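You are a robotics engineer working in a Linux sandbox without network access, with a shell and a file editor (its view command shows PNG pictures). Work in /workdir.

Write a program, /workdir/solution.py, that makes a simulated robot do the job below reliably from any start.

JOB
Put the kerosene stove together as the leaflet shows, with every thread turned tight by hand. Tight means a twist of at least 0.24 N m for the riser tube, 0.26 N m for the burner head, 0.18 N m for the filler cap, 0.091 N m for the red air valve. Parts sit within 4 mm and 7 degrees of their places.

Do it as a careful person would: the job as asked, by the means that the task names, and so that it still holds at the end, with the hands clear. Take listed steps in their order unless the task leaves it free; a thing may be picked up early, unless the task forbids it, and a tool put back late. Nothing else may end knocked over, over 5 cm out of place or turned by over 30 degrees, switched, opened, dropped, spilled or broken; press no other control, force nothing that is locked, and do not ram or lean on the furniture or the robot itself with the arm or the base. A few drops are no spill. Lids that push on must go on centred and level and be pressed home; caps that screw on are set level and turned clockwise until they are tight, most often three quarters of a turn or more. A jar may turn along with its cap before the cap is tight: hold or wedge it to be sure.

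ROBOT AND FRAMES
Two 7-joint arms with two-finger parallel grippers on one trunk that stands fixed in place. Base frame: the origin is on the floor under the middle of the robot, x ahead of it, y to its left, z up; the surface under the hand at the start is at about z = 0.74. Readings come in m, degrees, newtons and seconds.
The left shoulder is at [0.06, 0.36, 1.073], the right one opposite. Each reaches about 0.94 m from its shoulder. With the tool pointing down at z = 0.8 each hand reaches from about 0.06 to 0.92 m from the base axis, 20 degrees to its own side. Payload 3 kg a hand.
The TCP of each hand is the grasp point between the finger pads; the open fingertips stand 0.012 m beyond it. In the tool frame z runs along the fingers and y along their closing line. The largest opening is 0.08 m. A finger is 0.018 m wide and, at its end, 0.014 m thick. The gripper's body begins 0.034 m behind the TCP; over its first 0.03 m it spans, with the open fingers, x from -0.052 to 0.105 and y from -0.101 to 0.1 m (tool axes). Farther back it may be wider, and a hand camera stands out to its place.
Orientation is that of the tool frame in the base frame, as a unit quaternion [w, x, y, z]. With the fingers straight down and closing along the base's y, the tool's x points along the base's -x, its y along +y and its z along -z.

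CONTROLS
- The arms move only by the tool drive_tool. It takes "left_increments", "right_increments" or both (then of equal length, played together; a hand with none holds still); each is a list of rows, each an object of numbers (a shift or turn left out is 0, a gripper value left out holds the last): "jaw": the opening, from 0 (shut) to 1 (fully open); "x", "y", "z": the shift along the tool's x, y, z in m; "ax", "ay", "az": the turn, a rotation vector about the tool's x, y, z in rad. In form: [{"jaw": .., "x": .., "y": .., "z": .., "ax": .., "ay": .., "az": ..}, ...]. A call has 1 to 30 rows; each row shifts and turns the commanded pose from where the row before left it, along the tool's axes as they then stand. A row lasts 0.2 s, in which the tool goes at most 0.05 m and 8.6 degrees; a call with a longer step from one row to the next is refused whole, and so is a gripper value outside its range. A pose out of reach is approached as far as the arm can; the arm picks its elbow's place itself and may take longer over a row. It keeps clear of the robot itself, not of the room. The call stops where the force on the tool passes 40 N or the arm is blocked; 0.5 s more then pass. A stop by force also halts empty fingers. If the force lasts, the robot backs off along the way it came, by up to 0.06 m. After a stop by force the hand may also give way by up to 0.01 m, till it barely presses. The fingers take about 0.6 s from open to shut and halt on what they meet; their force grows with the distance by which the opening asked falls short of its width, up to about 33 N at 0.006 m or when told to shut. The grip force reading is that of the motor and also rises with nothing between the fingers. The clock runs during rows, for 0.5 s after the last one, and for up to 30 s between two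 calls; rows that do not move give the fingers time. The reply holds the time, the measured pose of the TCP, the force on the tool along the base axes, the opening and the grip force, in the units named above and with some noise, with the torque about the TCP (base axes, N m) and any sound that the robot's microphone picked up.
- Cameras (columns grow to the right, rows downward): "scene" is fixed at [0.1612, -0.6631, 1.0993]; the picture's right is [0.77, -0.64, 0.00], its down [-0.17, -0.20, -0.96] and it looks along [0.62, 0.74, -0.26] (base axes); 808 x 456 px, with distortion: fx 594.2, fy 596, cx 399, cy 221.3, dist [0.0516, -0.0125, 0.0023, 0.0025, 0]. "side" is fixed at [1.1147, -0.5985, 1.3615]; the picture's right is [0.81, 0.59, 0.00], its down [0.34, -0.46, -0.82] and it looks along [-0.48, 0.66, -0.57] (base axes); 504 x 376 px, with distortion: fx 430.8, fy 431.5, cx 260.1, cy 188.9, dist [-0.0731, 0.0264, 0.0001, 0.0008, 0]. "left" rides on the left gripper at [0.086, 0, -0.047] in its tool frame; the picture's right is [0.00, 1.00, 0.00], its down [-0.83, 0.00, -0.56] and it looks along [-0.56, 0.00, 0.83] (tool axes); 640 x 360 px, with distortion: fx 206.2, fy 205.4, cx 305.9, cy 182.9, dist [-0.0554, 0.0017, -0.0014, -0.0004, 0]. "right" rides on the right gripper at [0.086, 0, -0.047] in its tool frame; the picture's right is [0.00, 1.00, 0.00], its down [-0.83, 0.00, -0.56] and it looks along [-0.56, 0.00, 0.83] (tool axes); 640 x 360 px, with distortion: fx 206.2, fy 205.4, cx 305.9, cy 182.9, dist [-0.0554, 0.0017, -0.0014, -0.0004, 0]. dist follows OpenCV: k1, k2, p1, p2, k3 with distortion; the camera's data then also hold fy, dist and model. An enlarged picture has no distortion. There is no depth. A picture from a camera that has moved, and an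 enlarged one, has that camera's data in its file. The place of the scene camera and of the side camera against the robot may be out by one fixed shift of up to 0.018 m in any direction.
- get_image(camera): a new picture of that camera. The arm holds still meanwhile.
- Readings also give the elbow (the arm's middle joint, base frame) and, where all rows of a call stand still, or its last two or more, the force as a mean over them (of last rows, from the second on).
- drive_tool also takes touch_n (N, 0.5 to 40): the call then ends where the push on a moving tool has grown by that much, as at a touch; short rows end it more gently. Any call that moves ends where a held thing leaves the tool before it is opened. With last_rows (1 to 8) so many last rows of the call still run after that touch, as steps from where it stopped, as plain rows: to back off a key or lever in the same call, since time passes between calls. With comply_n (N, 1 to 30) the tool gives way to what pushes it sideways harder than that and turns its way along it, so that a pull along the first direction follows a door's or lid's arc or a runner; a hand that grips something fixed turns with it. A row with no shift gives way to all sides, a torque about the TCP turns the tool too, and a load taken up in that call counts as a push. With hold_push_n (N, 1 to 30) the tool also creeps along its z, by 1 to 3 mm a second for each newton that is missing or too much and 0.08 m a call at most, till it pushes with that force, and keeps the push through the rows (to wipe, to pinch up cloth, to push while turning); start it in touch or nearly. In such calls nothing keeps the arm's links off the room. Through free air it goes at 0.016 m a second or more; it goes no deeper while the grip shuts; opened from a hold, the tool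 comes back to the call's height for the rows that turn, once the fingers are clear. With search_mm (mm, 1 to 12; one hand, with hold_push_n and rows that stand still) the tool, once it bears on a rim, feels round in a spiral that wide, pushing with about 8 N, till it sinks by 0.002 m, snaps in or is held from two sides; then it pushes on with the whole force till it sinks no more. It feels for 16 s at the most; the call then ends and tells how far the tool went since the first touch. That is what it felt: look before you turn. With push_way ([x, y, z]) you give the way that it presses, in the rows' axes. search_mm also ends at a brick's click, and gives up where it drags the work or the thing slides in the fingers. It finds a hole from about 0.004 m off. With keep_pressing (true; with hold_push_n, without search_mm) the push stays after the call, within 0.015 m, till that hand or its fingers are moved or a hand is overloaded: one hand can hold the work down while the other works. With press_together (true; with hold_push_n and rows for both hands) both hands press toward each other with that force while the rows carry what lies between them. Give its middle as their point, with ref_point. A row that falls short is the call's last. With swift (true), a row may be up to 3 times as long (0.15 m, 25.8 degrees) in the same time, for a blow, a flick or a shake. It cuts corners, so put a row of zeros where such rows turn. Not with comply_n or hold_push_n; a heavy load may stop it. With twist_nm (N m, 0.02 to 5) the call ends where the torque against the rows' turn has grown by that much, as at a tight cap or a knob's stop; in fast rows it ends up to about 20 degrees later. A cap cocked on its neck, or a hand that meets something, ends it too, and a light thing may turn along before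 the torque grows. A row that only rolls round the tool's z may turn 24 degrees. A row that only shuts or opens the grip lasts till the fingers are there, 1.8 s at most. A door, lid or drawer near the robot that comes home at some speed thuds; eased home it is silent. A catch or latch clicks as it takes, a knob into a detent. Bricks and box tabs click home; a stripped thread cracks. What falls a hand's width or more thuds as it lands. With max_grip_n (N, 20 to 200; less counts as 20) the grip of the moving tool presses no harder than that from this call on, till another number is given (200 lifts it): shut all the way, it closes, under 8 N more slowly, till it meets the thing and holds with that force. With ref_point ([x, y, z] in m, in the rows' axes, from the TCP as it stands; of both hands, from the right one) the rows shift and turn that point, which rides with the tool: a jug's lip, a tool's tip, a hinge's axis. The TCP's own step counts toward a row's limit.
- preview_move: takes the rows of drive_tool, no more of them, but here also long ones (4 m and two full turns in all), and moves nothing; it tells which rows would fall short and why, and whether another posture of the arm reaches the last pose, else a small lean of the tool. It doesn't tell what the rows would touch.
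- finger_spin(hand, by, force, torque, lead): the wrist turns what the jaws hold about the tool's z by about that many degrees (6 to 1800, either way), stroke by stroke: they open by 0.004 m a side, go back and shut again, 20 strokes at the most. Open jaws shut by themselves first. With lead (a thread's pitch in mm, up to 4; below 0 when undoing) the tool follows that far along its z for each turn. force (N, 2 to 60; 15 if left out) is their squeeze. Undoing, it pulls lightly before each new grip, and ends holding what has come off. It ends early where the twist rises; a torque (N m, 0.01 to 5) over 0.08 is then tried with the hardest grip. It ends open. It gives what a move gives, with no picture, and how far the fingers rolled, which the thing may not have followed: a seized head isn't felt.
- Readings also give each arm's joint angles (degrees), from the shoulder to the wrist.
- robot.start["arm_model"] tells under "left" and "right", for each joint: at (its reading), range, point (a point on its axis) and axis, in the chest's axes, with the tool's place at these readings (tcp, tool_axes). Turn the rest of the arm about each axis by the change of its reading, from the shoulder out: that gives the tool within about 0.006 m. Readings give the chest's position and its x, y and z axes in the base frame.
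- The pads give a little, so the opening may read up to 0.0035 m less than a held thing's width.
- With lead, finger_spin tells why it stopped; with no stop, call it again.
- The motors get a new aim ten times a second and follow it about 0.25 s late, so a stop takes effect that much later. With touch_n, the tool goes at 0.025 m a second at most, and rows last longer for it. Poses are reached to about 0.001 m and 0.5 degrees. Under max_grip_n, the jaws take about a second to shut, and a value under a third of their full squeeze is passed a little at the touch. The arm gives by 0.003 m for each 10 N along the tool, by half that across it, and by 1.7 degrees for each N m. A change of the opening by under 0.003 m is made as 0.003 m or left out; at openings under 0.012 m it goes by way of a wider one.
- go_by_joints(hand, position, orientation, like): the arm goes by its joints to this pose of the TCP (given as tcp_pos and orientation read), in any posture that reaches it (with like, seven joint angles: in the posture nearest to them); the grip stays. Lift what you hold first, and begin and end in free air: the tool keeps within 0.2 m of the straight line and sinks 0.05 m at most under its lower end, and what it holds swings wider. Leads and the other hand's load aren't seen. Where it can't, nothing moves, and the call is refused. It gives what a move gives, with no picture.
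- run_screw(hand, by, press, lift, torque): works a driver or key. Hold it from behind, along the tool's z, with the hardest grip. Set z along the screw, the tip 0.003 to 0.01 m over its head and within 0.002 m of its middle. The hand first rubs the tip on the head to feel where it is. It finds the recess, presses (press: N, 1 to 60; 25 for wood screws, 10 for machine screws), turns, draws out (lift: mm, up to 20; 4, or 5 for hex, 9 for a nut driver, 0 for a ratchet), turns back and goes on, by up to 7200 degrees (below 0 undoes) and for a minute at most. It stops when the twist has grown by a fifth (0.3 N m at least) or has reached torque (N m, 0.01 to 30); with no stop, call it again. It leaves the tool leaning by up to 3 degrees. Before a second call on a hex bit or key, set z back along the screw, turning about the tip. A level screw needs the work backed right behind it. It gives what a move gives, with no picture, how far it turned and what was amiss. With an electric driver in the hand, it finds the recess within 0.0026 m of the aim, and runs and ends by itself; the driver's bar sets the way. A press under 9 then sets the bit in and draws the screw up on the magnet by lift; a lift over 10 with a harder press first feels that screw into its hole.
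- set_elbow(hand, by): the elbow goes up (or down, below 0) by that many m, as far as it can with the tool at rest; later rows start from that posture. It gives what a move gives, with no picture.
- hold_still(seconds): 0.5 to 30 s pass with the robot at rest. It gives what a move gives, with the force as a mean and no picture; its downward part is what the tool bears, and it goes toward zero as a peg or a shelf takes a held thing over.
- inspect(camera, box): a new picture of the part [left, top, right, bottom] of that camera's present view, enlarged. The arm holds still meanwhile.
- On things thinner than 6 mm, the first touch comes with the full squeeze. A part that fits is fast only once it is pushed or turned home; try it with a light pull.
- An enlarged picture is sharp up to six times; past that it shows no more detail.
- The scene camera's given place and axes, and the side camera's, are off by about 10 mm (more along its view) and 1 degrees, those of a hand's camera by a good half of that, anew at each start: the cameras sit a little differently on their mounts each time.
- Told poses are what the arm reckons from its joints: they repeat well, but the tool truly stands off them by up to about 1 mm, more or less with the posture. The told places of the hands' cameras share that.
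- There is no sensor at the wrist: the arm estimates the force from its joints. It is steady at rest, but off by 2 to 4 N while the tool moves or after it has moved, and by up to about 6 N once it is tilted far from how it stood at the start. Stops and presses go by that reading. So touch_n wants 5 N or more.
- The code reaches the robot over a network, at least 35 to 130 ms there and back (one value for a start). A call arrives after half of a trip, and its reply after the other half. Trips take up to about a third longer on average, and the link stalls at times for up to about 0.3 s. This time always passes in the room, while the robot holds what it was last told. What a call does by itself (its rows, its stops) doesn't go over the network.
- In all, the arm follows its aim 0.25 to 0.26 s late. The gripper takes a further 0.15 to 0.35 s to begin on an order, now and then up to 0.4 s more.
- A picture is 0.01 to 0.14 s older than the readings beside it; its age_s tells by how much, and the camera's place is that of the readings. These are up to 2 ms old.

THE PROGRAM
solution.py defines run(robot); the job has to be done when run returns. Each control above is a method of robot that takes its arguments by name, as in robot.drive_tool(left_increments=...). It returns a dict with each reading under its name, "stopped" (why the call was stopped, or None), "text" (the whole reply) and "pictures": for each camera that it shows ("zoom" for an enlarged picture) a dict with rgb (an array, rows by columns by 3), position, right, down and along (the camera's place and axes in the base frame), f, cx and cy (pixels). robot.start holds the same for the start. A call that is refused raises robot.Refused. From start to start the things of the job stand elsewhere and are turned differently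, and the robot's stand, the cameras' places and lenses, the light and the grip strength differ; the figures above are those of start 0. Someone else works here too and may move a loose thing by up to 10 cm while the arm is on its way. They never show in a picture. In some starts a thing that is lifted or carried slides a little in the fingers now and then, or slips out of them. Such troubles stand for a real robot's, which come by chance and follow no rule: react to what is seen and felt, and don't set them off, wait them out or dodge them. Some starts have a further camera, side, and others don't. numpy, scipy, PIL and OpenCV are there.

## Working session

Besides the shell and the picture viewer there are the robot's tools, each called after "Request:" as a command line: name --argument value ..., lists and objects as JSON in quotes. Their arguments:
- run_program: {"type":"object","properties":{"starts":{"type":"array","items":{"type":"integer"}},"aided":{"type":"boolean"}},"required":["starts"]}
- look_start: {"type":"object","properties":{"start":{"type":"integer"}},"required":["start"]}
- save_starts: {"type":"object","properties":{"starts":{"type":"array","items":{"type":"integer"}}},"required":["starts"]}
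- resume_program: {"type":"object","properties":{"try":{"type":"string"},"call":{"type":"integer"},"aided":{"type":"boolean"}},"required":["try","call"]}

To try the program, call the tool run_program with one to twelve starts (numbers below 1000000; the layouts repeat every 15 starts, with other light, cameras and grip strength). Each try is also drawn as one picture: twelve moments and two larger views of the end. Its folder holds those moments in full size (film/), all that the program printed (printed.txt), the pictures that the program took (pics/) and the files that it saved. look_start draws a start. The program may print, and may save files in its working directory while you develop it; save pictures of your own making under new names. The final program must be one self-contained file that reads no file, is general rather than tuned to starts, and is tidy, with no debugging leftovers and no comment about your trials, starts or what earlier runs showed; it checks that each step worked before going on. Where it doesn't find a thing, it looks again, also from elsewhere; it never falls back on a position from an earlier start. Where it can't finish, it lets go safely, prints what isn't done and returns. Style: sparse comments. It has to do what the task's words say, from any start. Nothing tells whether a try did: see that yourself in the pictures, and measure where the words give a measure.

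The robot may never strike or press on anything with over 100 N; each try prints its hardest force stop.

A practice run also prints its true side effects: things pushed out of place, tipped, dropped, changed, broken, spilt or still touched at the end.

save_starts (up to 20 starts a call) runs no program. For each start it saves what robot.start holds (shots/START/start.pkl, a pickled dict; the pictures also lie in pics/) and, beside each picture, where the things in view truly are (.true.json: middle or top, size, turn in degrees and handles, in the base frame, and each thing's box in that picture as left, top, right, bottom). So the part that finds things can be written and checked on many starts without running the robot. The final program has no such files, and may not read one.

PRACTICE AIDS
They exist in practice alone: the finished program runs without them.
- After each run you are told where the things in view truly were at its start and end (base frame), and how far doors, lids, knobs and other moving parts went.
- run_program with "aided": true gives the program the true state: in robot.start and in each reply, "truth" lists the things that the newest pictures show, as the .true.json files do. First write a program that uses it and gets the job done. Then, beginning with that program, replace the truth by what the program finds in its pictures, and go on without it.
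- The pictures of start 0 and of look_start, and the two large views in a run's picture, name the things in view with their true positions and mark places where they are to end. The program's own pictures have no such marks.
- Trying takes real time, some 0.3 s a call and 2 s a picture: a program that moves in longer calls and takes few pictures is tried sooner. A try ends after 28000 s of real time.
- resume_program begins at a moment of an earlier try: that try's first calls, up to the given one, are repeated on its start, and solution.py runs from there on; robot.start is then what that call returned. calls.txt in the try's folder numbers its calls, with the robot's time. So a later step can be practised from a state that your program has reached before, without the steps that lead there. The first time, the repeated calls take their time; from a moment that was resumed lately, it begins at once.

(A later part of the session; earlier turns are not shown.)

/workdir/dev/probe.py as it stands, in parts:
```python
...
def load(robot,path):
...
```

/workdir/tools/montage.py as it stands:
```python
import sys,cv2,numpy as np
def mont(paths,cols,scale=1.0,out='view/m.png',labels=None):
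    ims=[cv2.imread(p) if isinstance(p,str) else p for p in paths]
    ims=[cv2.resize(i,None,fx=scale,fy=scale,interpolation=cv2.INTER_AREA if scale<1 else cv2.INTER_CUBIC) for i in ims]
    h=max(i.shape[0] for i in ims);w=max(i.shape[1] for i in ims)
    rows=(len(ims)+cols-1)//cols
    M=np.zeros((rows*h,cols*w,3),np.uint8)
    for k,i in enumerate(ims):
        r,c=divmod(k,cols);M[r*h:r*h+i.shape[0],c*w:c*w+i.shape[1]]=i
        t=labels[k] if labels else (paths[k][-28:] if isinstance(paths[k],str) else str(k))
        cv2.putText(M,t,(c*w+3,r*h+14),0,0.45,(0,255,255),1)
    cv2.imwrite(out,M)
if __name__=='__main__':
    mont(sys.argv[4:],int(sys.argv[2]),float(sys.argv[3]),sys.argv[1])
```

```bash
cd /workdir && cat src/j_order.py
```

```text
# ---------------------------------------------------------------- making room

# seat: the part's pose on the tank; depth: how far it goes on or in; travel: how much of that a thread takes;
# twist: the torque that the thread has to stand: more than counts as tight, less than turns the tank along
Step = collections.namedtuple('Step', 'part seat depth travel twist', defaults=[0.0, 0.0])


def leaflet_steps(w):
    return [
        Step(w.strainer, NECK @ lift(-14 * MM), 14 * MM),
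        Step(w.filler_cap, NECK @ lift(-11.2 * MM), 20 * MM, 4.6 * MM, 0.26),
        Step(w.valve, NECK @ lift(12.8 * MM), 8 * MM, 2.8 * MM, 0.2),
        Step(w.plunger, PUMP @ lift(-32 * MM), 32 * MM),
        Step(w.riser, BOSS, 11 * MM, 4.9 * MM, 0.28),
        Step(w.cup, BOSS @ lift(26.2 * MM), 15 * MM),
        Step(w.burner, BOSS @ lift(29.1 * MM), 12 * MM, 3.8 * MM, 0.3),
        Step(w.inner_cap, BOSS @ lift(79.1 * MM), 10 * MM),
        Step(w.outer_cap, BOSS @ lift(73.1 * MM), 21 * MM),
        Step(w.guard, BOSS @ lift(62.1 * MM), 38 * MM),
        *(Step(leg, socket @ lift(-28 * MM), 28 * MM) for leg, socket in zip(w.legs, SOCKETS)),
        Step(w.ring, lift(201.5 * MM), 9 * MM),
    ]


def levelled(T):
    return pose([*T[:2, 3], TABLE]) @ spin(heading(T[:3, 0]))


class Workshop(Cell):
    """Brings parts within reach, and moves aside what is in the hand's way."""

    def __init__(self, robot):
        super().__init__(robot)
        self.steps = {step.part: step for step in leaflet_steps(self.world)}
        self.block_home = None
        self.fetched = collections.Counter()  # how often each part was to be fetched from behind the tank

    def seat(self, step):
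        if self.world.tank.T is None:
            raise Mishap('the tank has moved')
        return self.world.tank.T @ step.seat

    def seat_site(self, step, relief):
        seat = self.seat(step) @ lift(step.travel)
        return Site([seat @ spin(a) for a in TURNS[::8 if step.part is self.world.ring else 1]], relief, seat[:3, 2], lean=95 * DEG)

    def foreseen(self, part, *skip):
        """The relief as it will be when the part's turn comes."""
        earlier = list(itertools.takewhile(lambda t: t is not part, self.steps))
        stove = [apply(self.seat(self.steps[t]), t.model.cloud) for t in earlier]
        return Relief(np.concatenate([self.world.cloud(part, *earlier, *skip), *stove]))

    def pick(self, part, relief, goal=None, aside=np.zeros(3)):
        return cheapest(transfers(self.arms.values(), part, Site(spun(part, shifted(part.T, aside)), relief), goal))

    def shut_in(self, part, *ignored):
        """Whether the stove will keep the hands from the part, should either stand a little off its measured place."""
        relief = self.foreseen(part, *ignored)
        asides = [np.zeros(3)] if part.base else [bearing(a * DEG) * 0.012 for a in (0, 120, 240)]
        return not all(self.pick(part, relief, aside=aside) for aside in asides)

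    def spots(self, thing, room, count=12):
        """Free places on the table, the handiest first."""
        world, radius = self.world, thing.model.radius
        cloud = np.r_[world.cloud(thing), room[room[:, 2] < TABLE + 2 * radius + 0.03], self.block_way()]
        points = grid([0.2, 0.6, 0], 0.015) + [0.72, 0, TABLE]
        gap, tall_gap = (cKDTree(c[:, :2]).query(points[:, :2])[0] for c in (cloud, cloud[cloud[:, 2] > TABLE + 0.05]))
        inset = world.inset(points) - radius
        far = np.sort([np.maximum(norm(points[:, :2] - a.chain.shoulder[:2]) - 0.73, 0) for a in self.arms.values()], 0)
        cost = (3 * np.maximum(0.05 + radius - gap, 0) + 1.5 * np.maximum(0.14 - tall_gap, 0) + 3 * np.maximum(0.05 - inset, 0)
                + 3 * far[0] + 0.25 * np.minimum(far[1], 0.15) + 0.15 * norm(points - thing.middle))
        cost[(gap < radius + 0.012) | (inset < 0.015)] = np.inf
        for _ in range(count):
            if np.isfinite(cost.min()):
                yield points[cost.argmin()]
                cost[norm(points - points[cost.argmin()]) < 0.06] = np.inf

    def relay(self, part, room=np.zeros((0, 3))):
        """Puts the part elsewhere on the table, as well placed for its step as can be."""
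        arms, now, later = self.arms.values(), Relief(self.world.cloud(part)), self.foreseen(part)
        source, seat = Site(spun(part, part.T), now), self.seat_site(self.steps[part], later)
        options = []
        for spot, rest in itertools.product(self.spots(part, room), part.rests):
            tipping = part.model.tipping if rest[2, 2] > 0.99 else 45 * DEG
            if rest[2, 2] < min(part.T[2, 2], 0) - 0.3 or tipping < 5 * DEG:
                continue
            onward = np.array([t.cost for t in transfers(arms, part, Site(resting(part, rest, spot), later), seat)])
            alike = len(onward) if rest[2, 2] > 0.99 and not part.model.folds else 2
            onward = np.minimum(onward.reshape(-1, alike).min(1).repeat(alike), 12 - 2 * rest[2, 2])
            tilts = [t for t in np.array([0, 10, -10, 20, -20]) * DEG
                     if not t or abs(t) < tipping / 2 and abs(rest[2, 2] - part.T[2, 2]) > 0.2]
            goal = Site([T for t in tilts for T in resting(part, rest, spot, t)], now,
                        costs=np.concatenate([onward + 3 * abs(t) for t in tilts]))
            options.append(cheapest(transfers(arms, part, source, goal)))
            if sum(bool(o) and o.cost < 9 for o in options) >= 3:
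                break
        transfer = cheapest(options)
        if not transfer:
            raise Mishap(f'there is no place to put the {part.name}')
        self.take(part, transfer)
        self.move(shifted(self.arm.T, EZ * 0.03), 0.01)
        self.set_down(transfer.goal, transfer.place)

    def put_away(self):
        """Lays what the hand holds on the table."""
        part, grasp = self.held, self.grasp._replace(G=inv(self.grip))
        relief, spots = Relief(self.world.cloud(part)), list(self.spots(part, np.zeros((0, 3)), 6))
        for drop, tilt in itertools.product(np.array([0, 5, 15, 30]) * MM, np.array([0, 10, -10, 20, -20, 35, -35]) * DEG):
            rests = [r for r in part.rests if r[2, 2] < 0.99 or part.model.tipping > max(2 * abs(tilt), 5 * DEG)]
            poses = [T for spot in spots for rest in rests for T in resting(part, rest, spot + EZ * drop, tilt)]
            if poses:
                costs, q = Site(poses, relief, costs=np.array([1 - T[2, 2] for T in poses])).rate(self.arm, [grasp])
                if np.isfinite(costs.min()):
                    return self.set_down(poses[costs.argmin()], q[0, costs.argmin()])
        raise Mishap(f'there is no place to put the {part.name}')

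    def make_way(self, part, room=np.zeros((0, 3)), depth=0):
        """Moves aside whatever keeps the hands from the part, and keeps it out of `room` too."""
        world = self.world
        if self.pick(part, Relief(world.cloud(part))):
            return
        small = sorted((t for t in world.known(part) if t in self.steps and not t.base), key=lambda t: -norm(t.middle - part.middle))
        big = [world.block] + [world.tank] * (not world.riser.fitted)
        blockers = [t for t in big + small if t in world.known(part, part.base) and norm(t.middle - part.middle) < 0.45]
        pick = lambda ignored: self.pick(part, Relief(world.cloud(part, *world.group(*ignored))))
        transfer = depth < 2 and pick(blockers)
        if not transfer:
            world.forget(part)
            raise Mishap(f'the {part.name} cannot be reached')
        for thing in list(blockers):
            harder = pick([t for t in blockers if t is not thing])
            if harder:
                transfer = harder
                blockers.remove(thing)
        dbg('make way', part.name, [t.name for t in blockers])  #D
        room = np.r_[room, room_for(transfer)]
        for thing in reversed(blockers):
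            if thing in big:
                self.shift(thing, room, part)
            else:
                self.make_way(thing, room, depth + 1)
                self.relay(thing, room)

    def unfit(self, poses):
        """How far each of the tank's poses is from one in which it stands firm with its threads and sockets in reach."""
        points = np.array([T[:3, 3] for T in (BOSS, NECK, PUMP @ lift(0.03), *SOCKETS)])
        points = points @ poses[:, :3, :3].transpose(0, 2, 1) + poses[:, None, :3, 3]
        far = np.min([norm(points[..., :2] - a.chain.shoulder[:2]) for a in self.arms.values()], 0)
        beyond = far - [0.775, 0.775, 0.81, 0.85, 0.85, 0.85]
        return np.maximum(beyond.max(1), (0.012 - self.world.inset(points[:, 3:])).max(1))

    def block_way(self):
        """Points on the table that the block passes on its way home."""
        if self.block_home is None or self.world.block.T is None:
            return np.zeros((0, 3))
        foot = BLOCK.cloud[BLOCK.cloud[:, 2] < MM]
        return underside(np.concatenate([apply(T, foot) for T in between(self.world.block.T, self.block_home, 8)]))

    def shift(self, thing, room=np.zeros((0, 3)), spare=None, home=None):
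        """Drags the tank or the block out of `room`, or home. Parts in its way are moved first, except the one to spare."""
        world, group, start = self.world, self.world.group(thing), levelled(thing.T)
        around, reach, turns = (start, 0.3, (0, -15, 15, -35, 35)) if home is None else (home, 0.016, (0, -8, 8))
        goals = np.concatenate([shifted([around @ spin(a * DEG)] * len(shifts), shifts)
                                for shifts in [grid([0.7 * reach, reach, 0], min(reach, 0.015))] for a in turns])
        costs = norm((goals - around)[:, :3, 3]) + 0.06 * norm((goals - around)[:, :3, 0])
        if thing is world.tank:
            costs += 0.6 * np.abs(goals[:, 1, 3]) + 1.5 * np.maximum(0.15 - world.inset(goals[:, :3, 3]), 0)
            costs[self.unfit(goals) > -0.01] = np.inf
            room = np.r_[room, self.block_way()]
        else:
            costs += 4 * np.maximum(0.02 - np.min([world.inset(goals @ [x, 0, 0, 1]) for x in (-0.1, 0.1)], 0), 0)
        shape = Relief(np.concatenate([apply(start @ inv(thing.T) @ t.T, t.model.cloud) for t in group]))

        def hits(poses, points, berth):
            points = np.maximum(points, [-np.inf, -np.inf, TABLE + BERTHS[berth] + MM])
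            return shape.gaps(start @ inv(poses), points, [berth])[0] < 0 if len(points) else np.zeros(len(poses), bool)

        loose = [t for t in world.known(spare) if t in self.steps and not t.base]
        fixed, feet = underside(world.cloud(*group, *loose)), [underside(apply(t.T, t.model.cloud)) for t in loose]
        usable = np.flatnonzero(np.isfinite(costs))
        usable = usable[~hits(goals[usable], np.r_[room, fixed], 4 if home is None else 2)]
        options = []
        for k in usable[costs[usable].argsort()][:900:1 + len(usable) // 900]:
            way = between(start, goals[k], int(norm(apply(goals[k] - start, thing.model.corners)).max() / 0.01) + 1)
            if not hits(way[1:], fixed, 2).any():
                met = [t for t, foot in zip(loose, feet) if hits(way[1:], foot, 2).any() or hits(way[-1:], foot, 4).any()]
                options.append((costs[k] + 0.2 * len(met), k, way, met))
        for _, k, way, met in sorted(options, key=lambda o: o[:2])[:120:3]:
            relief = Relief(world.cloud(*group, *met))
            source = Site([thing.T], Relief(world.cloud(thing, *met)))
            transfer = cheapest(transfers(self.arms.values(), thing, source, Site(way[-1:], relief)))
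            if transfer and relief.hand_gap(way @ transfer.grasp.G, transfer.grasp.width + 2 * MM).min() > -MM:
                break
        else:
            raise Mishap(f'the {thing.name} cannot be moved aside')
        dbg('shift', thing.name, start[:2, 3] / MM, way[-1][:2, 3] / MM, round(heading((inv(start) @ way[-1])[:3, 0]) / DEG), [t.name for t in met])  #D
        swept = underside(np.concatenate([apply(T, thing.model.cloud) for T in way]))
        for part in met:
            self.make_way(part, np.r_[room, swept], 1)
            self.relay(part, np.r_[room, swept])
        if thing is world.block and self.block_home is None:
            self.block_home = start
        self.drag(thing, transfer)

    def return_block(self):
        block = self.world.block
        if self.block_home is not None:
            self.survey([block])
            astray = inv(self.block_home) @ block.T
            if norm(astray[:2, 3]) > 0.03 or abs(heading(astray[:3, 0])) > 15 * DEG:
                self.shift(block, home=self.block_home)

    def study_tank(self):
        tank = self.world.tank
        self.survey([tank])
        self.look_at(apply(tank.T, [T[:3, 3] for T in (NECK, PUMP, BOSS)]), tank)
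        self.look_again(tank)
        T, edges = best_third(self.portrait(tank), TANK, tank.T, [2 * MM] * 3 + [0.02] * 3, self.world.solids(tank))
        dbg('study', round(edges, 2), round(heading((inv(tank.T) @ T)[:3, 0]) / DEG), T[:3, 3] / MM, round(np.arccos(T[2, 2]) / DEG, 1))  #D
        tank.T = T

    def prepare(self):
        """While the tank is still bare: stands it within reach, and fetches the parts that the stove would shut in."""
        world = self.world
        self.study_tank()
        for _ in range(14):
            self.survey([world.tank])
            loose = [t for t in world.known() if t in self.steps]
            part = next((t for t in loose if self.fetched[t] < 3 and self.shut_in(t, world.block, *loose)), None)
            if self.unfit(world.tank.T[None])[0] > 0 or not world.tank.T[2, 2] > np.cos(2.5 * DEG):
                self.shift(world.tank)
            elif part:
                self.fetched[part] += 1
                self.make_way(part)
                self.relay(part)
                self.return_block()
            else:
                return
```

```bash
cd /workdir && cat src/k_job.py dev/rec.py dev/probe.py dev/r.py tools/build.sh tools/final.sh
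```

```text
# ---------------------------------------------------------------- the job

PROUD = 2.8 * MM  # a part that stands higher than this is put on anew


class Job(Workshop):
    def __init__(self, robot):
        super().__init__(robot)
        self.finished = set()

    def fetch(self, step):
        """Takes the part so that it can go straight to its seat."""
        part, world = step.part, self.world
        for _ in range(6):
            self.survey([part, world.tank])
            relief, seat = Relief(world.cloud(part)), self.seat(step)
            transfer = self.pick(part, relief, self.seat_site(step, relief))
            if transfer:
                self.take(part, transfer)
                on_seat = norm(part.T[:3, 3] - seat[:3, 3]) < step.depth + 5 * MM
                self.move(shifted(self.arm.T, (seat[:3, 2] if on_seat else EZ) * 0.04), 0.01)
                return transfer
            if self.pick(part, relief):
                self.relay(part)
            else:
                self.make_way(part)
        raise Mishap(f'the {part.name} cannot be brought to its seat')

    def find_tank(self, step, dragged=False):
        """Measures the tank from close by. `dragged`: it may have turned along with the step's part."""
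        world, part, tank = self.world, step.part, self.world.tank
        points = apply(self.seat(step), [EZ * step.depth, EZ * 0])
        views = [self.picture(points, max(norm(part.model.corners[:, :2]).max(), 0.016) + 4 * MM), self.glance()]
        if norm(self.seat(step)[:3, 3] - points[1]) > 5 * MM:
            raise Mishap('the tank has moved')
        stove, others = world.stove(part), world.solids(*set(world.group(tank)) - {part})
        reach, slack = [4 * MM, 4 * MM, 0], [4 * MM, 4 * MM, 1 * MM, 0.004, 0.004, 0.05]
        T, edges = locate(views, stove, [levelled(tank.T)], reach, slack, others)
        if dragged:
            swung = [turned(T, -EZ * a, points[1]) for a in np.arange(3, 46, 3) * DEG]
            other, other_edges = locate(views[1:], stove, swung, reach, slack, others)
            dbg('dragged?', round(other_edges, 2), round(refine(views[1:], stove, T, slack, others)[1], 2), rotvec(other[:3, :3] @ T[:3, :3].T)[2] / DEG)  #D
            if other_edges > refine(views[1:], stove, T, slack, others)[1] + 0.02:
                T, edges = refine(views, stove, other, slack, others)
        dbg('tank', round(edges, 2), (T - tank.T)[:3, 3] / MM, rotvec(T[:3, :3] @ tank.T[:3, :3].T) / DEG, T[:3, 3] / MM, view=(views[0], [(stove, T)], others))  #D
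        if edges < 0.22:
            world.forget(tank)
            raise Mishap('the tank has moved')
        tank.T = T

    def aim(self, step):
        """The tool's pose with the held part on its seat."""
        part = step.part
        self.measure_grip()
        self.find_tank(step)
        seat = self.seat(step) @ lift(step.travel)
        R = rot(swing(part.T[:3, 2], seat[:3, 2])) @ part.T[:3, :3]
        if part is self.world.ring:
            R = R @ rot(EZ * wrap(heading(R.T @ seat[:3, 0]), 2 * np.pi / 3))
        return pose(seat[:3, 3], R) @ inv(self.grip)

    def insert(self, step, goal):
        """Puts the held part on its seat, or on the start of its thread. False if it doesn't go there."""
        arm, axis, foot = self.arm, (goal @ self.grip)[:3, 2], self.grip[:3, 3]
        way, half = (-axis @ goal[:3, :3]).tolist(), (step.depth - step.travel) / 2
        short = lambda: apply(arm.T - goal, foot) @ axis
        above = shifted(goal, axis * (2 * half + 3 * MM))
        self.move(above, 0.01, about=foot)
        arm.settle(above, 0.25 * MM, foot)
        dbg('above', apply(arm.T - above, foot) / MM, arm.read('ft_force'))  #D
        arm.move(shifted(goal, -axis * 6 * MM), 2 * MM, touch_n=7)
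        arm.drive(pause(3))
        dbg('inserted', round(short() / MM, 1), apply(arm.T - goal, foot) / MM, arm.read('ft_force'))  #D
        if short() > (5 if step.part is self.world.strainer else 2.5) * MM:
            arm.drive(pause(2), hold_push_n=10, search_mm=3, push_way=way)
            dbg('searched', round(short() / MM, 1), apply(arm.T - goal, foot) / MM, arm.read('ft_force'), arm.readings['text'].split('clock')[0])  #D
        if 2 * MM < short() < half and not step.travel and step.part is not self.world.strainer:
            arm.drive(pause(6), hold_push_n=20, push_way=way)
            arm.drive(pause(2), hold_push_n=3, push_way=way)
            dbg('pressed', round(short() / MM, 1), arm.read('ft_force'))  #D
        self.check(None)
        return -3.5 * MM < short() < half

    def inspect_fit(self, step):
        """Measures the part on its seat. Returns its pose in the seat's frame, or None if it is not to be seen there."""
        part, seat = step.part, self.seat(step)
        part.base, part.local = self.world.tank, step.seat @ lift(step.travel / 2)
        view, others = self.portrait(part, 8 * MM), self.world.solids(part)
        guesses = [part.T @ spin(a) for a in (TURNS[:12] if part is self.world.valve else [0])]
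        fit = lambda aside: locate([view], part.model, guesses, [aside, aside, 9 * MM],
                                   [0.5 * MM, 0.5 * MM, 5 * MM, 0.02, 0.02, 0.1], others, seat[:3, :3])
        T, edges = fit(0)
        if edges < 0.33:
            T, edges = max((T, edges + 0.03), fit(3 * MM), key=lambda f: f[1])
        local, colours = inv(seat) @ T, colour_fit(view, part.model, T, others)[1]
        dbg('fitted', part.name, round(edges, 2), round(colours, 2), local[:3, 3] / MM, round(angle_between(seat[:3, 2], T[:3, 2]) / DEG, 1), view=(view, [(part.model, T)], others))  #D
        part.local = step.seat @ lift(local[2, 3]) @ spin(heading(local[:3, 0]))
        return local if edges > 0.28 and colours > 0.2 else None

    def check_fit(self, step):
        local = self.inspect_fit(step)
        if local is None or local[2, 3] > step.travel + PROUD:
            raise Mishap(f'the {step.part.name} is not to be seen down on its seat')
        return local

    def review(self, step):
        """Looks from a fresh side whether the part is on its seat."""
        part, world = step.part, self.world
        self.survey([world.tank])
        self.look_at(apply(self.seat(step), part.model.corners), part)
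        self.find_tank(step)
        local = self.inspect_fit(step)
        if local is None:
            world.forget(part)
        elif local[2, 3] > step.travel + PROUD:
            part.attach(None)

    def place(self, step):
        part = step.part
        transfer = self.fetch(step)
        self.reach(transfer.goal @ lift(step.depth + 0.03) @ inv(self.grip), transfer.place)
        for _ in range(3):
            goal = self.aim(step)
            axis = (goal @ self.grip)[:3, 2]
            if self.insert(step, goal):
                break
            self.move(shifted(goal, axis * (step.depth + 0.03)), 0.01)
        else:
            raise Mishap(f'the {part.name} does not go onto its seat')
        self.let_go(transfer.grasp.width, axis)
        part.attach(self.world.tank)

    def plan_strokes(self, step):
        """The arm, grasp, posture and first pose for turning a part, and the angle of a stroke."""
        part, valve = step.part, step.part is self.world.valve
        site = Site([spun_like(self.seat(step), part.T) @ spin(a) for a in TURNS], Relief(self.world.cloud(part)))
        some = [g for g in grasps(part.model, part.grips) if g.kind == (0, 0, 0)][:10]
        for count in (12,) if valve else (12, 9, 6, 4, 2):
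            options = []
            for arm in self.arms.values():
                for grasp, cost, q in zip(some, *site.rate(arm, some)):
                    jumps = np.where(np.abs(q - np.roll(q, 1, 0)).max(1) > 40 * DEG, np.inf, 0)
                    worst = np.max([cost] + [np.roll(cost, k + 1) + np.roll(jumps, k) for k in range(count)], 0)
                    k = worst[::12].argmin() * 12 if valve else worst.argmin()
                    options.append(Transfer(worst[k] + grasp.cost + 0.3 * (arm is not self.arm), arm, grasp, site.poses[k], pick=q[k]))
            if cheapest(options):
                return cheapest(options), count * 15 * DEG
        raise Mishap(f'there is no room to turn the {part.name}')

    def twist(self, axis, angle, rate, **options):
        """Turns the hand clockwise about a point. Returns how far it went, and whether the twist stopped it."""
        arm, start = self.arm, self.arm.T
        about, count = apply(inv(start), axis), int(angle / rate) + 1
        step = turned(start, -EZ * angle / count, axis)
        stopped = arm.drive(rows_to(start, step, 0.01, np.pi, about) * count, **options)
        went = wrap(heading(start[:3, 0]) - heading(arm.T[:3, 0]) - angle / 2) + angle / 2
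        dbg('twist', round(went / DEG), round((arm.T - start)[2, 3] / MM, 1), arm.read('ft_force'), arm.read('wrist_torque')[2], round(arm.opening / MM, 1), stopped and stopped[:70])  #D
        if stopped and 'torque' not in stopped:
            raise Mishap(f'the arm was stopped: {stopped}')
        return went, bool(stopped)

    def turn_home(self, step, axis, stroke):
        """One stroke with the part in the grip. True once the part stands against the full twist time after time."""
        arm, stalls, stopped = self.arm, 0, False
        while stalls < 3 and stroke > (0 if stopped else 10 * DEG):
            if stopped:
                arm.jaw(arm.opening + 4 * MM)
                arm.jaw(0)
                went, stopped = self.twist(axis, 12 * DEG, 1.5 * DEG, twist_nm=step.twist)
                stalls = stalls + 1 if stopped and went < 5 * DEG else 0
            else:
                went, stopped = self.twist(axis, stroke, 6 * DEG, twist_nm=step.twist, hold_push_n=6)
            stroke -= max(went, DEG)
        if stalls == 3 and step.part is not self.world.valve:
            self.twist(axis, 10 * DEG, 1.5 * DEG, hold_push_n=6)  # as hard as the pads hold
        return stalls == 3

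    def tighten(self, step):
        part, valve = step.part, step.part is self.world.valve
        plan, stroke = self.plan_strokes(step)
        arm, grasp = plan.arm, plan.grasp
        dbg('tighten', part.name, arm.side, round(plan.cost, 2), round(stroke / DEG), grasp.G[:3, 3] / MM)  #D
        self.use(arm)
        self.reach(shifted(plan.source @ grasp.G, EZ * 0.045), plan.pick)
        wide, yaw = ajar(0.028 if valve else grasp.width), heading(plan.source[:3, 0])
        stalled, at_seat = False, 0.0
        arm.jaw(wide)
        try:
            for k in range(int(8 * 2 * np.pi / stroke)):
                self.find_tank(step, dragged=stalled or at_seat > 0)
                local = self.check_fit(step)
                at_seat += stroke * (local[2, 3] < 1.2 * MM)
                slipping = at_seat > 800 * DEG and not valve  # the pads slip before the twist stops the hand
                if (stalled or slipping) and local[2, 3] < 1.5 * MM:
                    return
                T = self.seat(step) @ local
                start = pose(T[:3, 3]) @ spin(yaw + valve * wrap(heading(T[:3, 0]) - yaw, np.pi))
                if k:
                    arm.settle(start @ grasp.G, 0.5 * MM)
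                    arm.jaw(0)
                else:
                    self.close_on(part, grasp, start @ grasp.G)
                stalled = self.turn_home(step, T[:3, 3], stroke)
                arm.jaw(wide)
                back = (heading(start[:3, 0]) - heading((arm.T @ inv(grasp.G))[:3, 0]) + 0.2) % (2 * np.pi) - 0.2
                count = int(abs(back) / (20 * DEG)) + 1
                self.check(arm.drive([{'z': -4 * MM}] + [{'az': -back / count}] * count))
        finally:
            arm.jaw(wide)
            arm.move(shifted(arm.T, EZ * 0.05), 0.015)
        raise Mishap(f'the {part.name} does not come tight')

    def persist(self, task, *arguments, tries=6):
        """Does the task, and begins it anew after a mishap. False if it never works."""
        while tries > 0:
            try:
                if self.held:
                    self.put_away()
                task(*arguments)
                return True
            except Mishap as mishap:
                print(f'Mishap: {mishap}.')
                dbg('MISHAP', mishap)  #D
                tries -= 0.25 if isinstance(mishap, Slip) else 1
        return False

    def carry_out(self, step):
        part = step.part
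        if part.fitted or part.T is None and part in self.unseen:
            self.review(step)
        if not part.fitted:
            self.place(step)
        if step.twist:
            self.tighten(step)
        else:
            self.check_fit(step)
        part.local = spun_like(step.seat, part.local)
        self.finished.add(part)

    def work(self):
        for arm in self.arms.values():
            self.persist(arm.calibrate, tries=3)
        self.persist(self.survey, self.world.things, 4, tries=2)
        self.persist(self.prepare)
        for step in self.steps.values():
            self.persist(self.return_block, tries=1)
            if not self.persist(self.carry_out, step):
                break
        if not self.persist(self.return_block, tries=3):
            print('The block is not back in its place.')
        self.persist(self.park, tries=3)


def run(robot):
    job = Job(robot)
    job.work()
    undone = [part.name for part in job.steps if part not in job.finished]
    print('Not done: ' + ', '.join(undone) + '.' if undone else 'The stove is put together.')


# dev: log and overlays
import pickle, time, os, re
np.set_printoptions(precision=2,suppress=True,linewidth=200,legacy='1.25')
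CALLS=[0]; CLOCK=[0]; T0=time.time(); NV=[0]
_call=Arm.call
def _count(self,control,**k):
    r=_call(self,control,**k); CALLS[0]+=1; CLOCK[0]=r.get('clock',CLOCK[0]); return r
Arm.call=_count
def dbg(*a,view=None):
    tag=''
    if view:
        v,things,others=view; NV[0]+=1; tag=f'[v{NV[0]}]'; os.makedirs('v',exist_ok=True)
        im=(255*(v.rgb[:,:,::-1]/255.)**0.75).astype('uint8')
        for m,T in things:
            for u,w in outline(v,m,T,others,7)[1]: cv2.circle(im,(int(round(u*4)),int(round(w*4))),4,(255,0,255),-1,cv2.LINE_AA,2)
        cv2.imwrite(f'v/{NV[0]}.jpg',im)
        with open(f'v/{NV[0]}.pkl','wb') as f: pickle.dump(dict(rgb=v.rgb,T=v.T,tool=v.tool,f=v.f,c=v.c,dist=v.dist,tone=v.table_tone,things=[T for m,T in things],others=[(MODELNAME(m),T) for m,T in others],name=MODELNAME(things[0][0]),opening=OPEN[0]),f)
    with open('log.txt','a') as f: print(re.sub(r' +',' ',' '.join(map(str,(f'#{CALLS[0]} {CLOCK[0]:.0f}s/{time.time()-T0:.0f}',*a,tag)))).replace('[ ','[').replace('array',''),file=f)
MODELNAME=lambda m: next((k for k,v in globals().items() if v is m),None)
OPEN=[0]
_view=Arm.view
def _rec(self,p): OPEN[0]=self.opening; return _view(self,p)
Arm.view=_rec


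def _probe(self, *a):
    pass
Job.probe = _probe
_drive=Arm.call
def _stops(self,control,**k):
    r=_drive(self,control,**k); s=r.get('stopped')
    extra=[l for l in r['text'].split('\n') if re.search('sound|crack|thud|click|heard',l,re.I)]
    if extra or s and not re.search('torque grew|force on the tool changed',s): dbg('STOP',control,s,*extra)
    return r
Arm.call=_stops
def save(job,tag):
    w=job.world; os.makedirs('ck',exist_ok=True)
    st=dict(tag=tag,things=[(t.local,t.base and t.base.name,t.certainty) for t in w.things],top=w.top,tight=[t.name for t in job.finished],home=job.block_home,arm=job.arm.side,out=[a.side for a in job.out],
            arms={s:(a.mount,a.table_tone,a.offset,a.lens) for s,a in job.arms.items()},readings={k:v for k,v in job.arm.readings.items() if k not in('pictures','truth')},calls=CALLS[0])
    pickle.dump(st,open(f'ck/{CALLS[0]}.pkl','wb')); dbg('CHECKPOINT',tag)
_p = Job.persist
def _persist(s,task,*a,tries=0):
    if not s.held: save(s,task.__name__+' '+(a[0].part.name if a and isinstance(a[0],Step) else ''))
    return _p(s,task,*a,tries=min(tries or 9,TRIES))
TRIES=5
Job.persist=_persist
_t=Job.tighten
def _tighten(s,step): save(s,'tighten '+step.part.name); return _t(s,step)
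Job.tighten=_tighten
def load(robot,path):
    st=pickle.load(open(path,'rb')); CALLS[0]=st['calls']
    real=robot.start
    class Proxy:
        start=dict(st['readings'],pictures={s:v[3] for s,v in st['arms'].items()})
        def __getattr__(self,k): return getattr(robot,k)
    job=Job(Proxy()); w=job.world; by={t.name:t for t in w.things}
    for t,(local,base,c) in zip(w.things,st['things']): t.local,t.base,t.certainty=local,by.get(base),c
    w.top=st['top']; w.leaflet_views=[None]*4; job.finished={by[n] for n in st['tight']}; job.block_home=st['home']
    job.arm=job.arms[st['arm']]; job.out={job.arms[s] for s in st['out']}
    for s,(m,tone,off,_) in st['arms'].items(): a=job.arms[s]; a.mount,a.table_tone,a.offset=m,tone,off
    return job
def resume(robot,path,last=None):
    job=load(robot,path)
    for step in job.steps.values():
        if step.part not in job.finished and not job.persist(job.carry_out,step) or step.part.name==last: break
    else:
        if job.block_home is not None: job.persist(job.return_block)
        job.persist(job.park)
    print([s.part.name for s in job.steps.values() if s.part not in job.finished])


def run(robot):
    job=load(robot,'/workdir/runs/029_start74/ck/212.pkl'); arm=job.arms['left']; w=job.world; job.arm=arm
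    arm.readings.update(robot.start)
    D=pickle.load(open('/workdir/runs/029_start74/v/26.pkl','rb')); D2=pickle.load(open('/workdir/runs/029_start74/v/27.pkl','rb'))
    w.tank.T=D2['things'][0]; job.grip=inv(D['tool'])@D['things'][0]; job.held=w.valve; w.valve.T=D['things'][0]
    job.grasp=Grasp(0,inv(job.grip),0.0277,0,0); job.width=.011
    print(arm.T[:3,3]/MM,arm.q/DEG,arm.read('ft_force'))
    def show():
        r=robot.get_image(camera='scene'); print([(t['name'],t['centre'],t['tilt']) for t in r['truth'] if t['name'] in('stove tank','red air valve')])
    show()
    go=arm.go
    def logged(T,q):
        print('go',T[:3,3]/MM,q/DEG); s=go(T,q); print('   ->',s,arm.T[:3,3]/MM,arm.q/DEG,arm.read('ft_force'),arm.opening); show(); return s
    arm.go=logged
    try: job.put_away()
    except Mishap as m: print(m)
#!/bin/bash
# build.sh [dev files...]
cd /workdir; cat src/*.py "$@" > solution.py; python3 -m py_compile solution.py && rm -rf __pycache__ && wc -l solution.py
#!/bin/bash
cd /workdir; cat src/*.py | grep -v '#D$' > solution.py; python3 -m py_compile solution.py && rm -rf __pycache__ && wc -l solution.py; grep -n "dbg\|probe" solution.py
```

```bash
cd /workdir && cat tools/log.sh dev/offline.py tools/lib.py tools/par.sh; ls runs | tail -30; python3 - <<'E'
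import json,glob
f=sorted(glob.glob('shots/0/**/*left*.true.json',recursive=True))[0]
d=json.load(open(f)); print(json.dumps(d)[:1200])
E
```

```text
#!/bin/bash
# log.sh run pattern
grep -E "$2" runs/$1/log.txt | sed -E 's/stopped in row [0-9]+ \((left|right) hand\): the (torque|force).*/STOP/; s/\/[0-9]+ / /; s/ \[v([0-9]+)\]/ v\1/; s/ [0-9]+s / /' | cut -c1-${3:-150}
exec(open('/workdir/tools/lib.py').read())
import time
NAMES={'stove tank':'tank','fuel strainer':'strainer','pump plunger':'plunger','copper spirit cup':'cup','inner flame cap':'inner_cap','outer flame cap':'outer_cap','wind guard':'guard','pan ring':'ring','filler cap':'filler_cap','red air valve':'valve','riser tube':'riser','burner head':'burner'}
def truth(s):
    out={}
    for f in glob.glob(f'/workdir/shots/{s}/pics/*.true.json'):
        for t in json.load(open(f))['things']: out[(t['name'],tuple(t['centre']))]=t
    return list(out.values())
class FakeRobot:
    def __init__(s,n): s.start=pickle.load(open(f'/workdir/shots/{n}/start.pkl','rb'))
def make_job(n,seed=0):
    rng=np.random.default_rng(seed*100+n)
    job=Job(FakeRobot(n)); w=job.world; tr=truth(n)
    for t in tr:
        if t['name'] in NAMES:
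            th=getattr(w,NAMES[t['name']]); m=th.model
            rest=min(th.rests,key=lambda T:abs(np.arccos(np.clip(T[2,2],-1,1))/DEG-t['tilt']))
            T=spin(t['yaw']*DEG if t['tilt']<20 else rng.uniform(0,6.28))@rest
            th.T=shifted(T,(np.array(t['centre'])-apply(T,(m.low+m.high)/2))*[1,1,0]+EZ*TABLE)
    legs=[t for t in tr if t['name']=='stove leg']; a=legs[0]['yaw']*DEG
    p=np.mean([t['centre'] for t in legs],0)
    if len(legs)<3: print('legs missing',n)
    w.block.T=pose([*(p+bearing(a)*0.055)[:2],TABLE])@spin(a)
    for l,s in zip(w.legs,SLOTS): l.T=w.block.T@s
    w.leaflet.T=pose([0.975,0.05,TABLE])
    w.top=np.array([(0.551,-.65),(0.551,.65),(1.25,.65),(1.25,-.65)])
    for t in w.things:
        if t.T is None: print('missing',n,t.name)
    return job
def from_ck(path,n=0):
    g=dict(globals()); exec(open('/workdir/dev/probe.py').read().split('def load(')[1].split('def resume')[0].join(['def load(','']),g); g['CALLS']=[0]
    return g['load'](None.__class__ and type('R',(),dict(start={}))(),path)
import pickle,sys,os,glob,json
sys.path.insert(0,'/workdir/tools')
from montage import mont
def load_src(g,upto='z'):
    for f in sorted(glob.glob('/workdir/src/*.py')):
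        if os.path.basename(f)[0]<=upto: exec(compile(open(f).read(),f,'exec'),g)
load_src(globals(),os.environ.get('UPTO','y'))
np.set_printoptions(precision=2,suppress=True,linewidth=170)
def shots(run):
    S=pickle.load(open(f'{run}/shots.pkl','rb'))
    for s in S:
        if s['rgb'].ndim<3: s['rgb']=cv2.imdecode(s['rgb'],1)
    return S
def overlay(view,things,others=(),k=1,crop=None,gamma=0.75,spacing=4):
    im=(255*(view.rgb[:,:,::-1]/255.)**gamma).astype('uint8')
    im=cv2.resize(im,None,fx=k,fy=k,interpolation=cv2.INTER_CUBIC); allp=[]
    for i,(m,T) in enumerate(things):
        _,px,_=outline(view,m,T,[t for j,t in enumerate(things) if j!=i]+list(others),spacing); allp.append(px)
        for u,v in (px+0.5)*k-0.5: cv2.circle(im,(int(round(u*4)),int(round(v*4))),4,[(255,0,255),(0,255,0),(0,255,255)][i%3],-1,cv2.LINE_AA,2)
    if crop:
        px=allp[0]
        if len(px)==0: return cv2.resize(im,(crop,crop))
        c=((px.min(0)+px.max(0))/2+0.5)*k; w=int(np.ptp(px,axis=0).max()*k*1.15)+8
        im=cv2.resize(cv2.getRectSubPix(im,(w,w),(float(c[0]),float(c[1]))),(crop,crop),interpolation=cv2.INTER_AREA)
    return im
def cropped(view,things,size=380,others=(),gamma=0.75):
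    _,px,_=outline(view,*things[0])
    k=1 if len(px)==0 else float(np.clip(size/(np.ptp(px,axis=0).max()*1.15+4),0.5,6))
    return overlay(view,things,others,k,size,gamma,spacing=max(1.5,9/k))
def param_fit(items,p,sig,widths=(4,3,2,1.3,1,1),say=True):
    """items(p) -> list of (view, camT, model, T, others); p dict of params; sig dict of prior sigmas"""
    keys=list(sig); p0=dict(p); p=dict(p)
    def geom(p,fix=None):
        out=[]
        for n,(view,camT,model,T,others) in enumerate(items(p)):
            view.T=camT
            step=fix[n][0] if fix else 4*view.pixel_size(apply(T,model.solids[0].centre))
            P,tg,ow,keep=model.edges(apply(inv(T),view.eye),step)
            P=apply(T,P); px=view.project(P)
            if fix:
                out.append(px[fix[n][1]] if len(px)==len(fix[n][1]) else None); continue
            keep=keep&view.inside(px)
            keep[keep]=~hidden(P[keep]+0.15e-3*ow[keep]@T[:3,:3].T,view.eye,[(model,T),*others])
            al=unit(view.project(P[keep]+1e-4*tg[keep]@T[:3,:3].T)-px[keep])
            out.append((step,keep,px[keep],al[:,::-1]*[1,-1],view))
        return out
    for w in widths:
        G=geom(p); cr=[g[4].crossings(g[2],g[3],3*w+1) if len(g[2]) else (np.zeros((0,3)),)*2 for g in G]
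        off=np.concatenate([c[0] for c in cr]); st=np.concatenate([c[1] for c in cr]); J=[]
        for k in keys:
            e=sig[k]*1e-4; q=dict(p); q[k]+=e
            J.append(np.concatenate([((a-g[2])*g[3]).sum(1)/e if a is not None else np.zeros(len(g[2])) for a,g in zip(geom(q,G),G)]))
        J=np.array(J).T; K=np.diag([1/sig[k]**2 for k in keys]); dr=np.array([p[k]-p0[k] for k in keys]); x=np.zeros(len(keys))
        for _ in range(6):
            L=st*np.exp(-.5*((off-(J@x)[:,None])/w)**2); L/=L.sum(1,keepdims=True)+.25
            H=.3/w**2*(J.T*L.sum(1))@J+K; x=np.linalg.solve(H,.3/w**2*J.T@(L*off).sum(1)-K@dr)
        for k,d in zip(keys,x): p[k]+=d
    sd=np.sqrt(np.diag(np.linalg.inv(H)))
    qs=[(c[1]*np.exp(-.5*(c[0]/1.2)**2)).max(1).mean() if len(c[0]) else 0 for c in cr]
    if say: print(', '.join(f'{k}={p[k]:.2f}'+(f'({s:.1f})' if s>0.15 else '') for k,s in zip(keys,sd))); print('q',np.array(qs))
    geom(p)
    return p
def shots2(run):
    run=run if '/' in str(run) else glob.glob(f'/workdir/runs/{int(run):03d}_*')[0]
    S=[]
    with open(f'{run}/shots.pk','rb') as f:
        while True:
            try: S.append(pickle.load(f))
            except EOFError: break
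    for s in S: s['rgb']=cv2.imdecode(s['rgb'],1)
    return S
dbg=lambda *a,**k: print(*a)
def loadview(p):
    d=pickle.load(open(p,'rb')); T=d['T']
    v=View(dict(rgb=d['rgb'],right=T[:3,0],down=T[:3,1],along=T[:3,2],position=T[:3,3],f=d['f'][0],fy=d['f'][1],cx=d['c'][0],cy=d['c'][1],dist=d['dist']))
    v.T=T; v.tool=d['tool']; v.table_tone=d['tone']; v.blinds=[(hand_in_view(round(d['opening'],4)),v.tool)]
    return v,d
#!/bin/bash
# par.sh script args...: runs the script on two cores, half of the arguments each
export OMP_NUM_THREADS=1 OPENBLAS_NUM_THREADS=1; s=$1; shift; A=(); B=(); i=0
for x in "$@"; do if ((i++%2)); then B+=($x); else A+=($x); fi; done
timeout ${TMO:-550} python3 $s "${A[@]}" > /tmp/a.txt 2>&1 & timeout ${TMO:-550} python3 $s "${B[@]}" > /tmp/b.txt 2>&1; wait; cat /tmp/a.txt /tmp/b.txt
025_start51
025_start53
025_start54
025_start55
025_start56
025_start57
025_start58
026_start51
027_start51
028_start51
028_start55
028_start57
028_start61
028_start63
028_start64
028_start67
028_start68
029_start60
029_start61
029_start62
029_start63
029_start65
029_start66
029_start69
029_start70
029_start71
029_start72
029_start73
029_start74
030_start74
{"time_s": 0.0, "things": [{"name": "stove tank", "centre": [0.661, 0.035, 0.798], "size": [0.172, 0.178, 0.117], "yaw": 9.0, "tilt": 0, "foot_top_z": [0.74, 0.857], "box": [163, 123, 275, 252]}, {"name": "fuel strainer", "centre": [0.607, 0.347, 0.751], "size": [0.021, 0.021, 0.023], "yaw": -23.0, "tilt": 0, "foot_top_z": [0.74, 0.763], "box": [401, 140, 418, 156]}, {"name": "pump plunger", "centre": [0.926, -0.201, 0.772], "size": [0.024, 0.024, 0.065], "yaw": -29.0, "tilt": 0, "foot_top_z": [0.74, 0.805], "box": [145, 258, 166, 286]}, {"name": "copper spirit cup", "centre": [0.837, -0.081, 0.746], "size": [0.05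, 0.05, 0.012], "yaw": -127.0, "tilt": 0, "foot_top_z": [0.74, 0.752], "box": [182, 231, 203, 249]}, {"name": "inner flame cap", "centre": [0.748, -0.201, 0.747], "size": [0.021, 0.021, 0.015], "yaw": -142.0, "tilt": 0, "foot_top_z": [0.74, 0.755], "box": [120, 205, 135, 217]}, {"name": "outer flame cap", "centre": [0.806, 0.092, 0.753], "size": [0.039, 0.039, 0.027], "yaw": 67.0, "tilt": 0, "foot_top_z": [0.74, 0.767], "box": [257, 222, 276, 243]}, {"name": "wind guard", "centre": [0.655, -0.272, 0.757], "size": [0.057, 0.057, 0.034], "yaw": 46.0, "tilt": 0, "foot_top_z":
```

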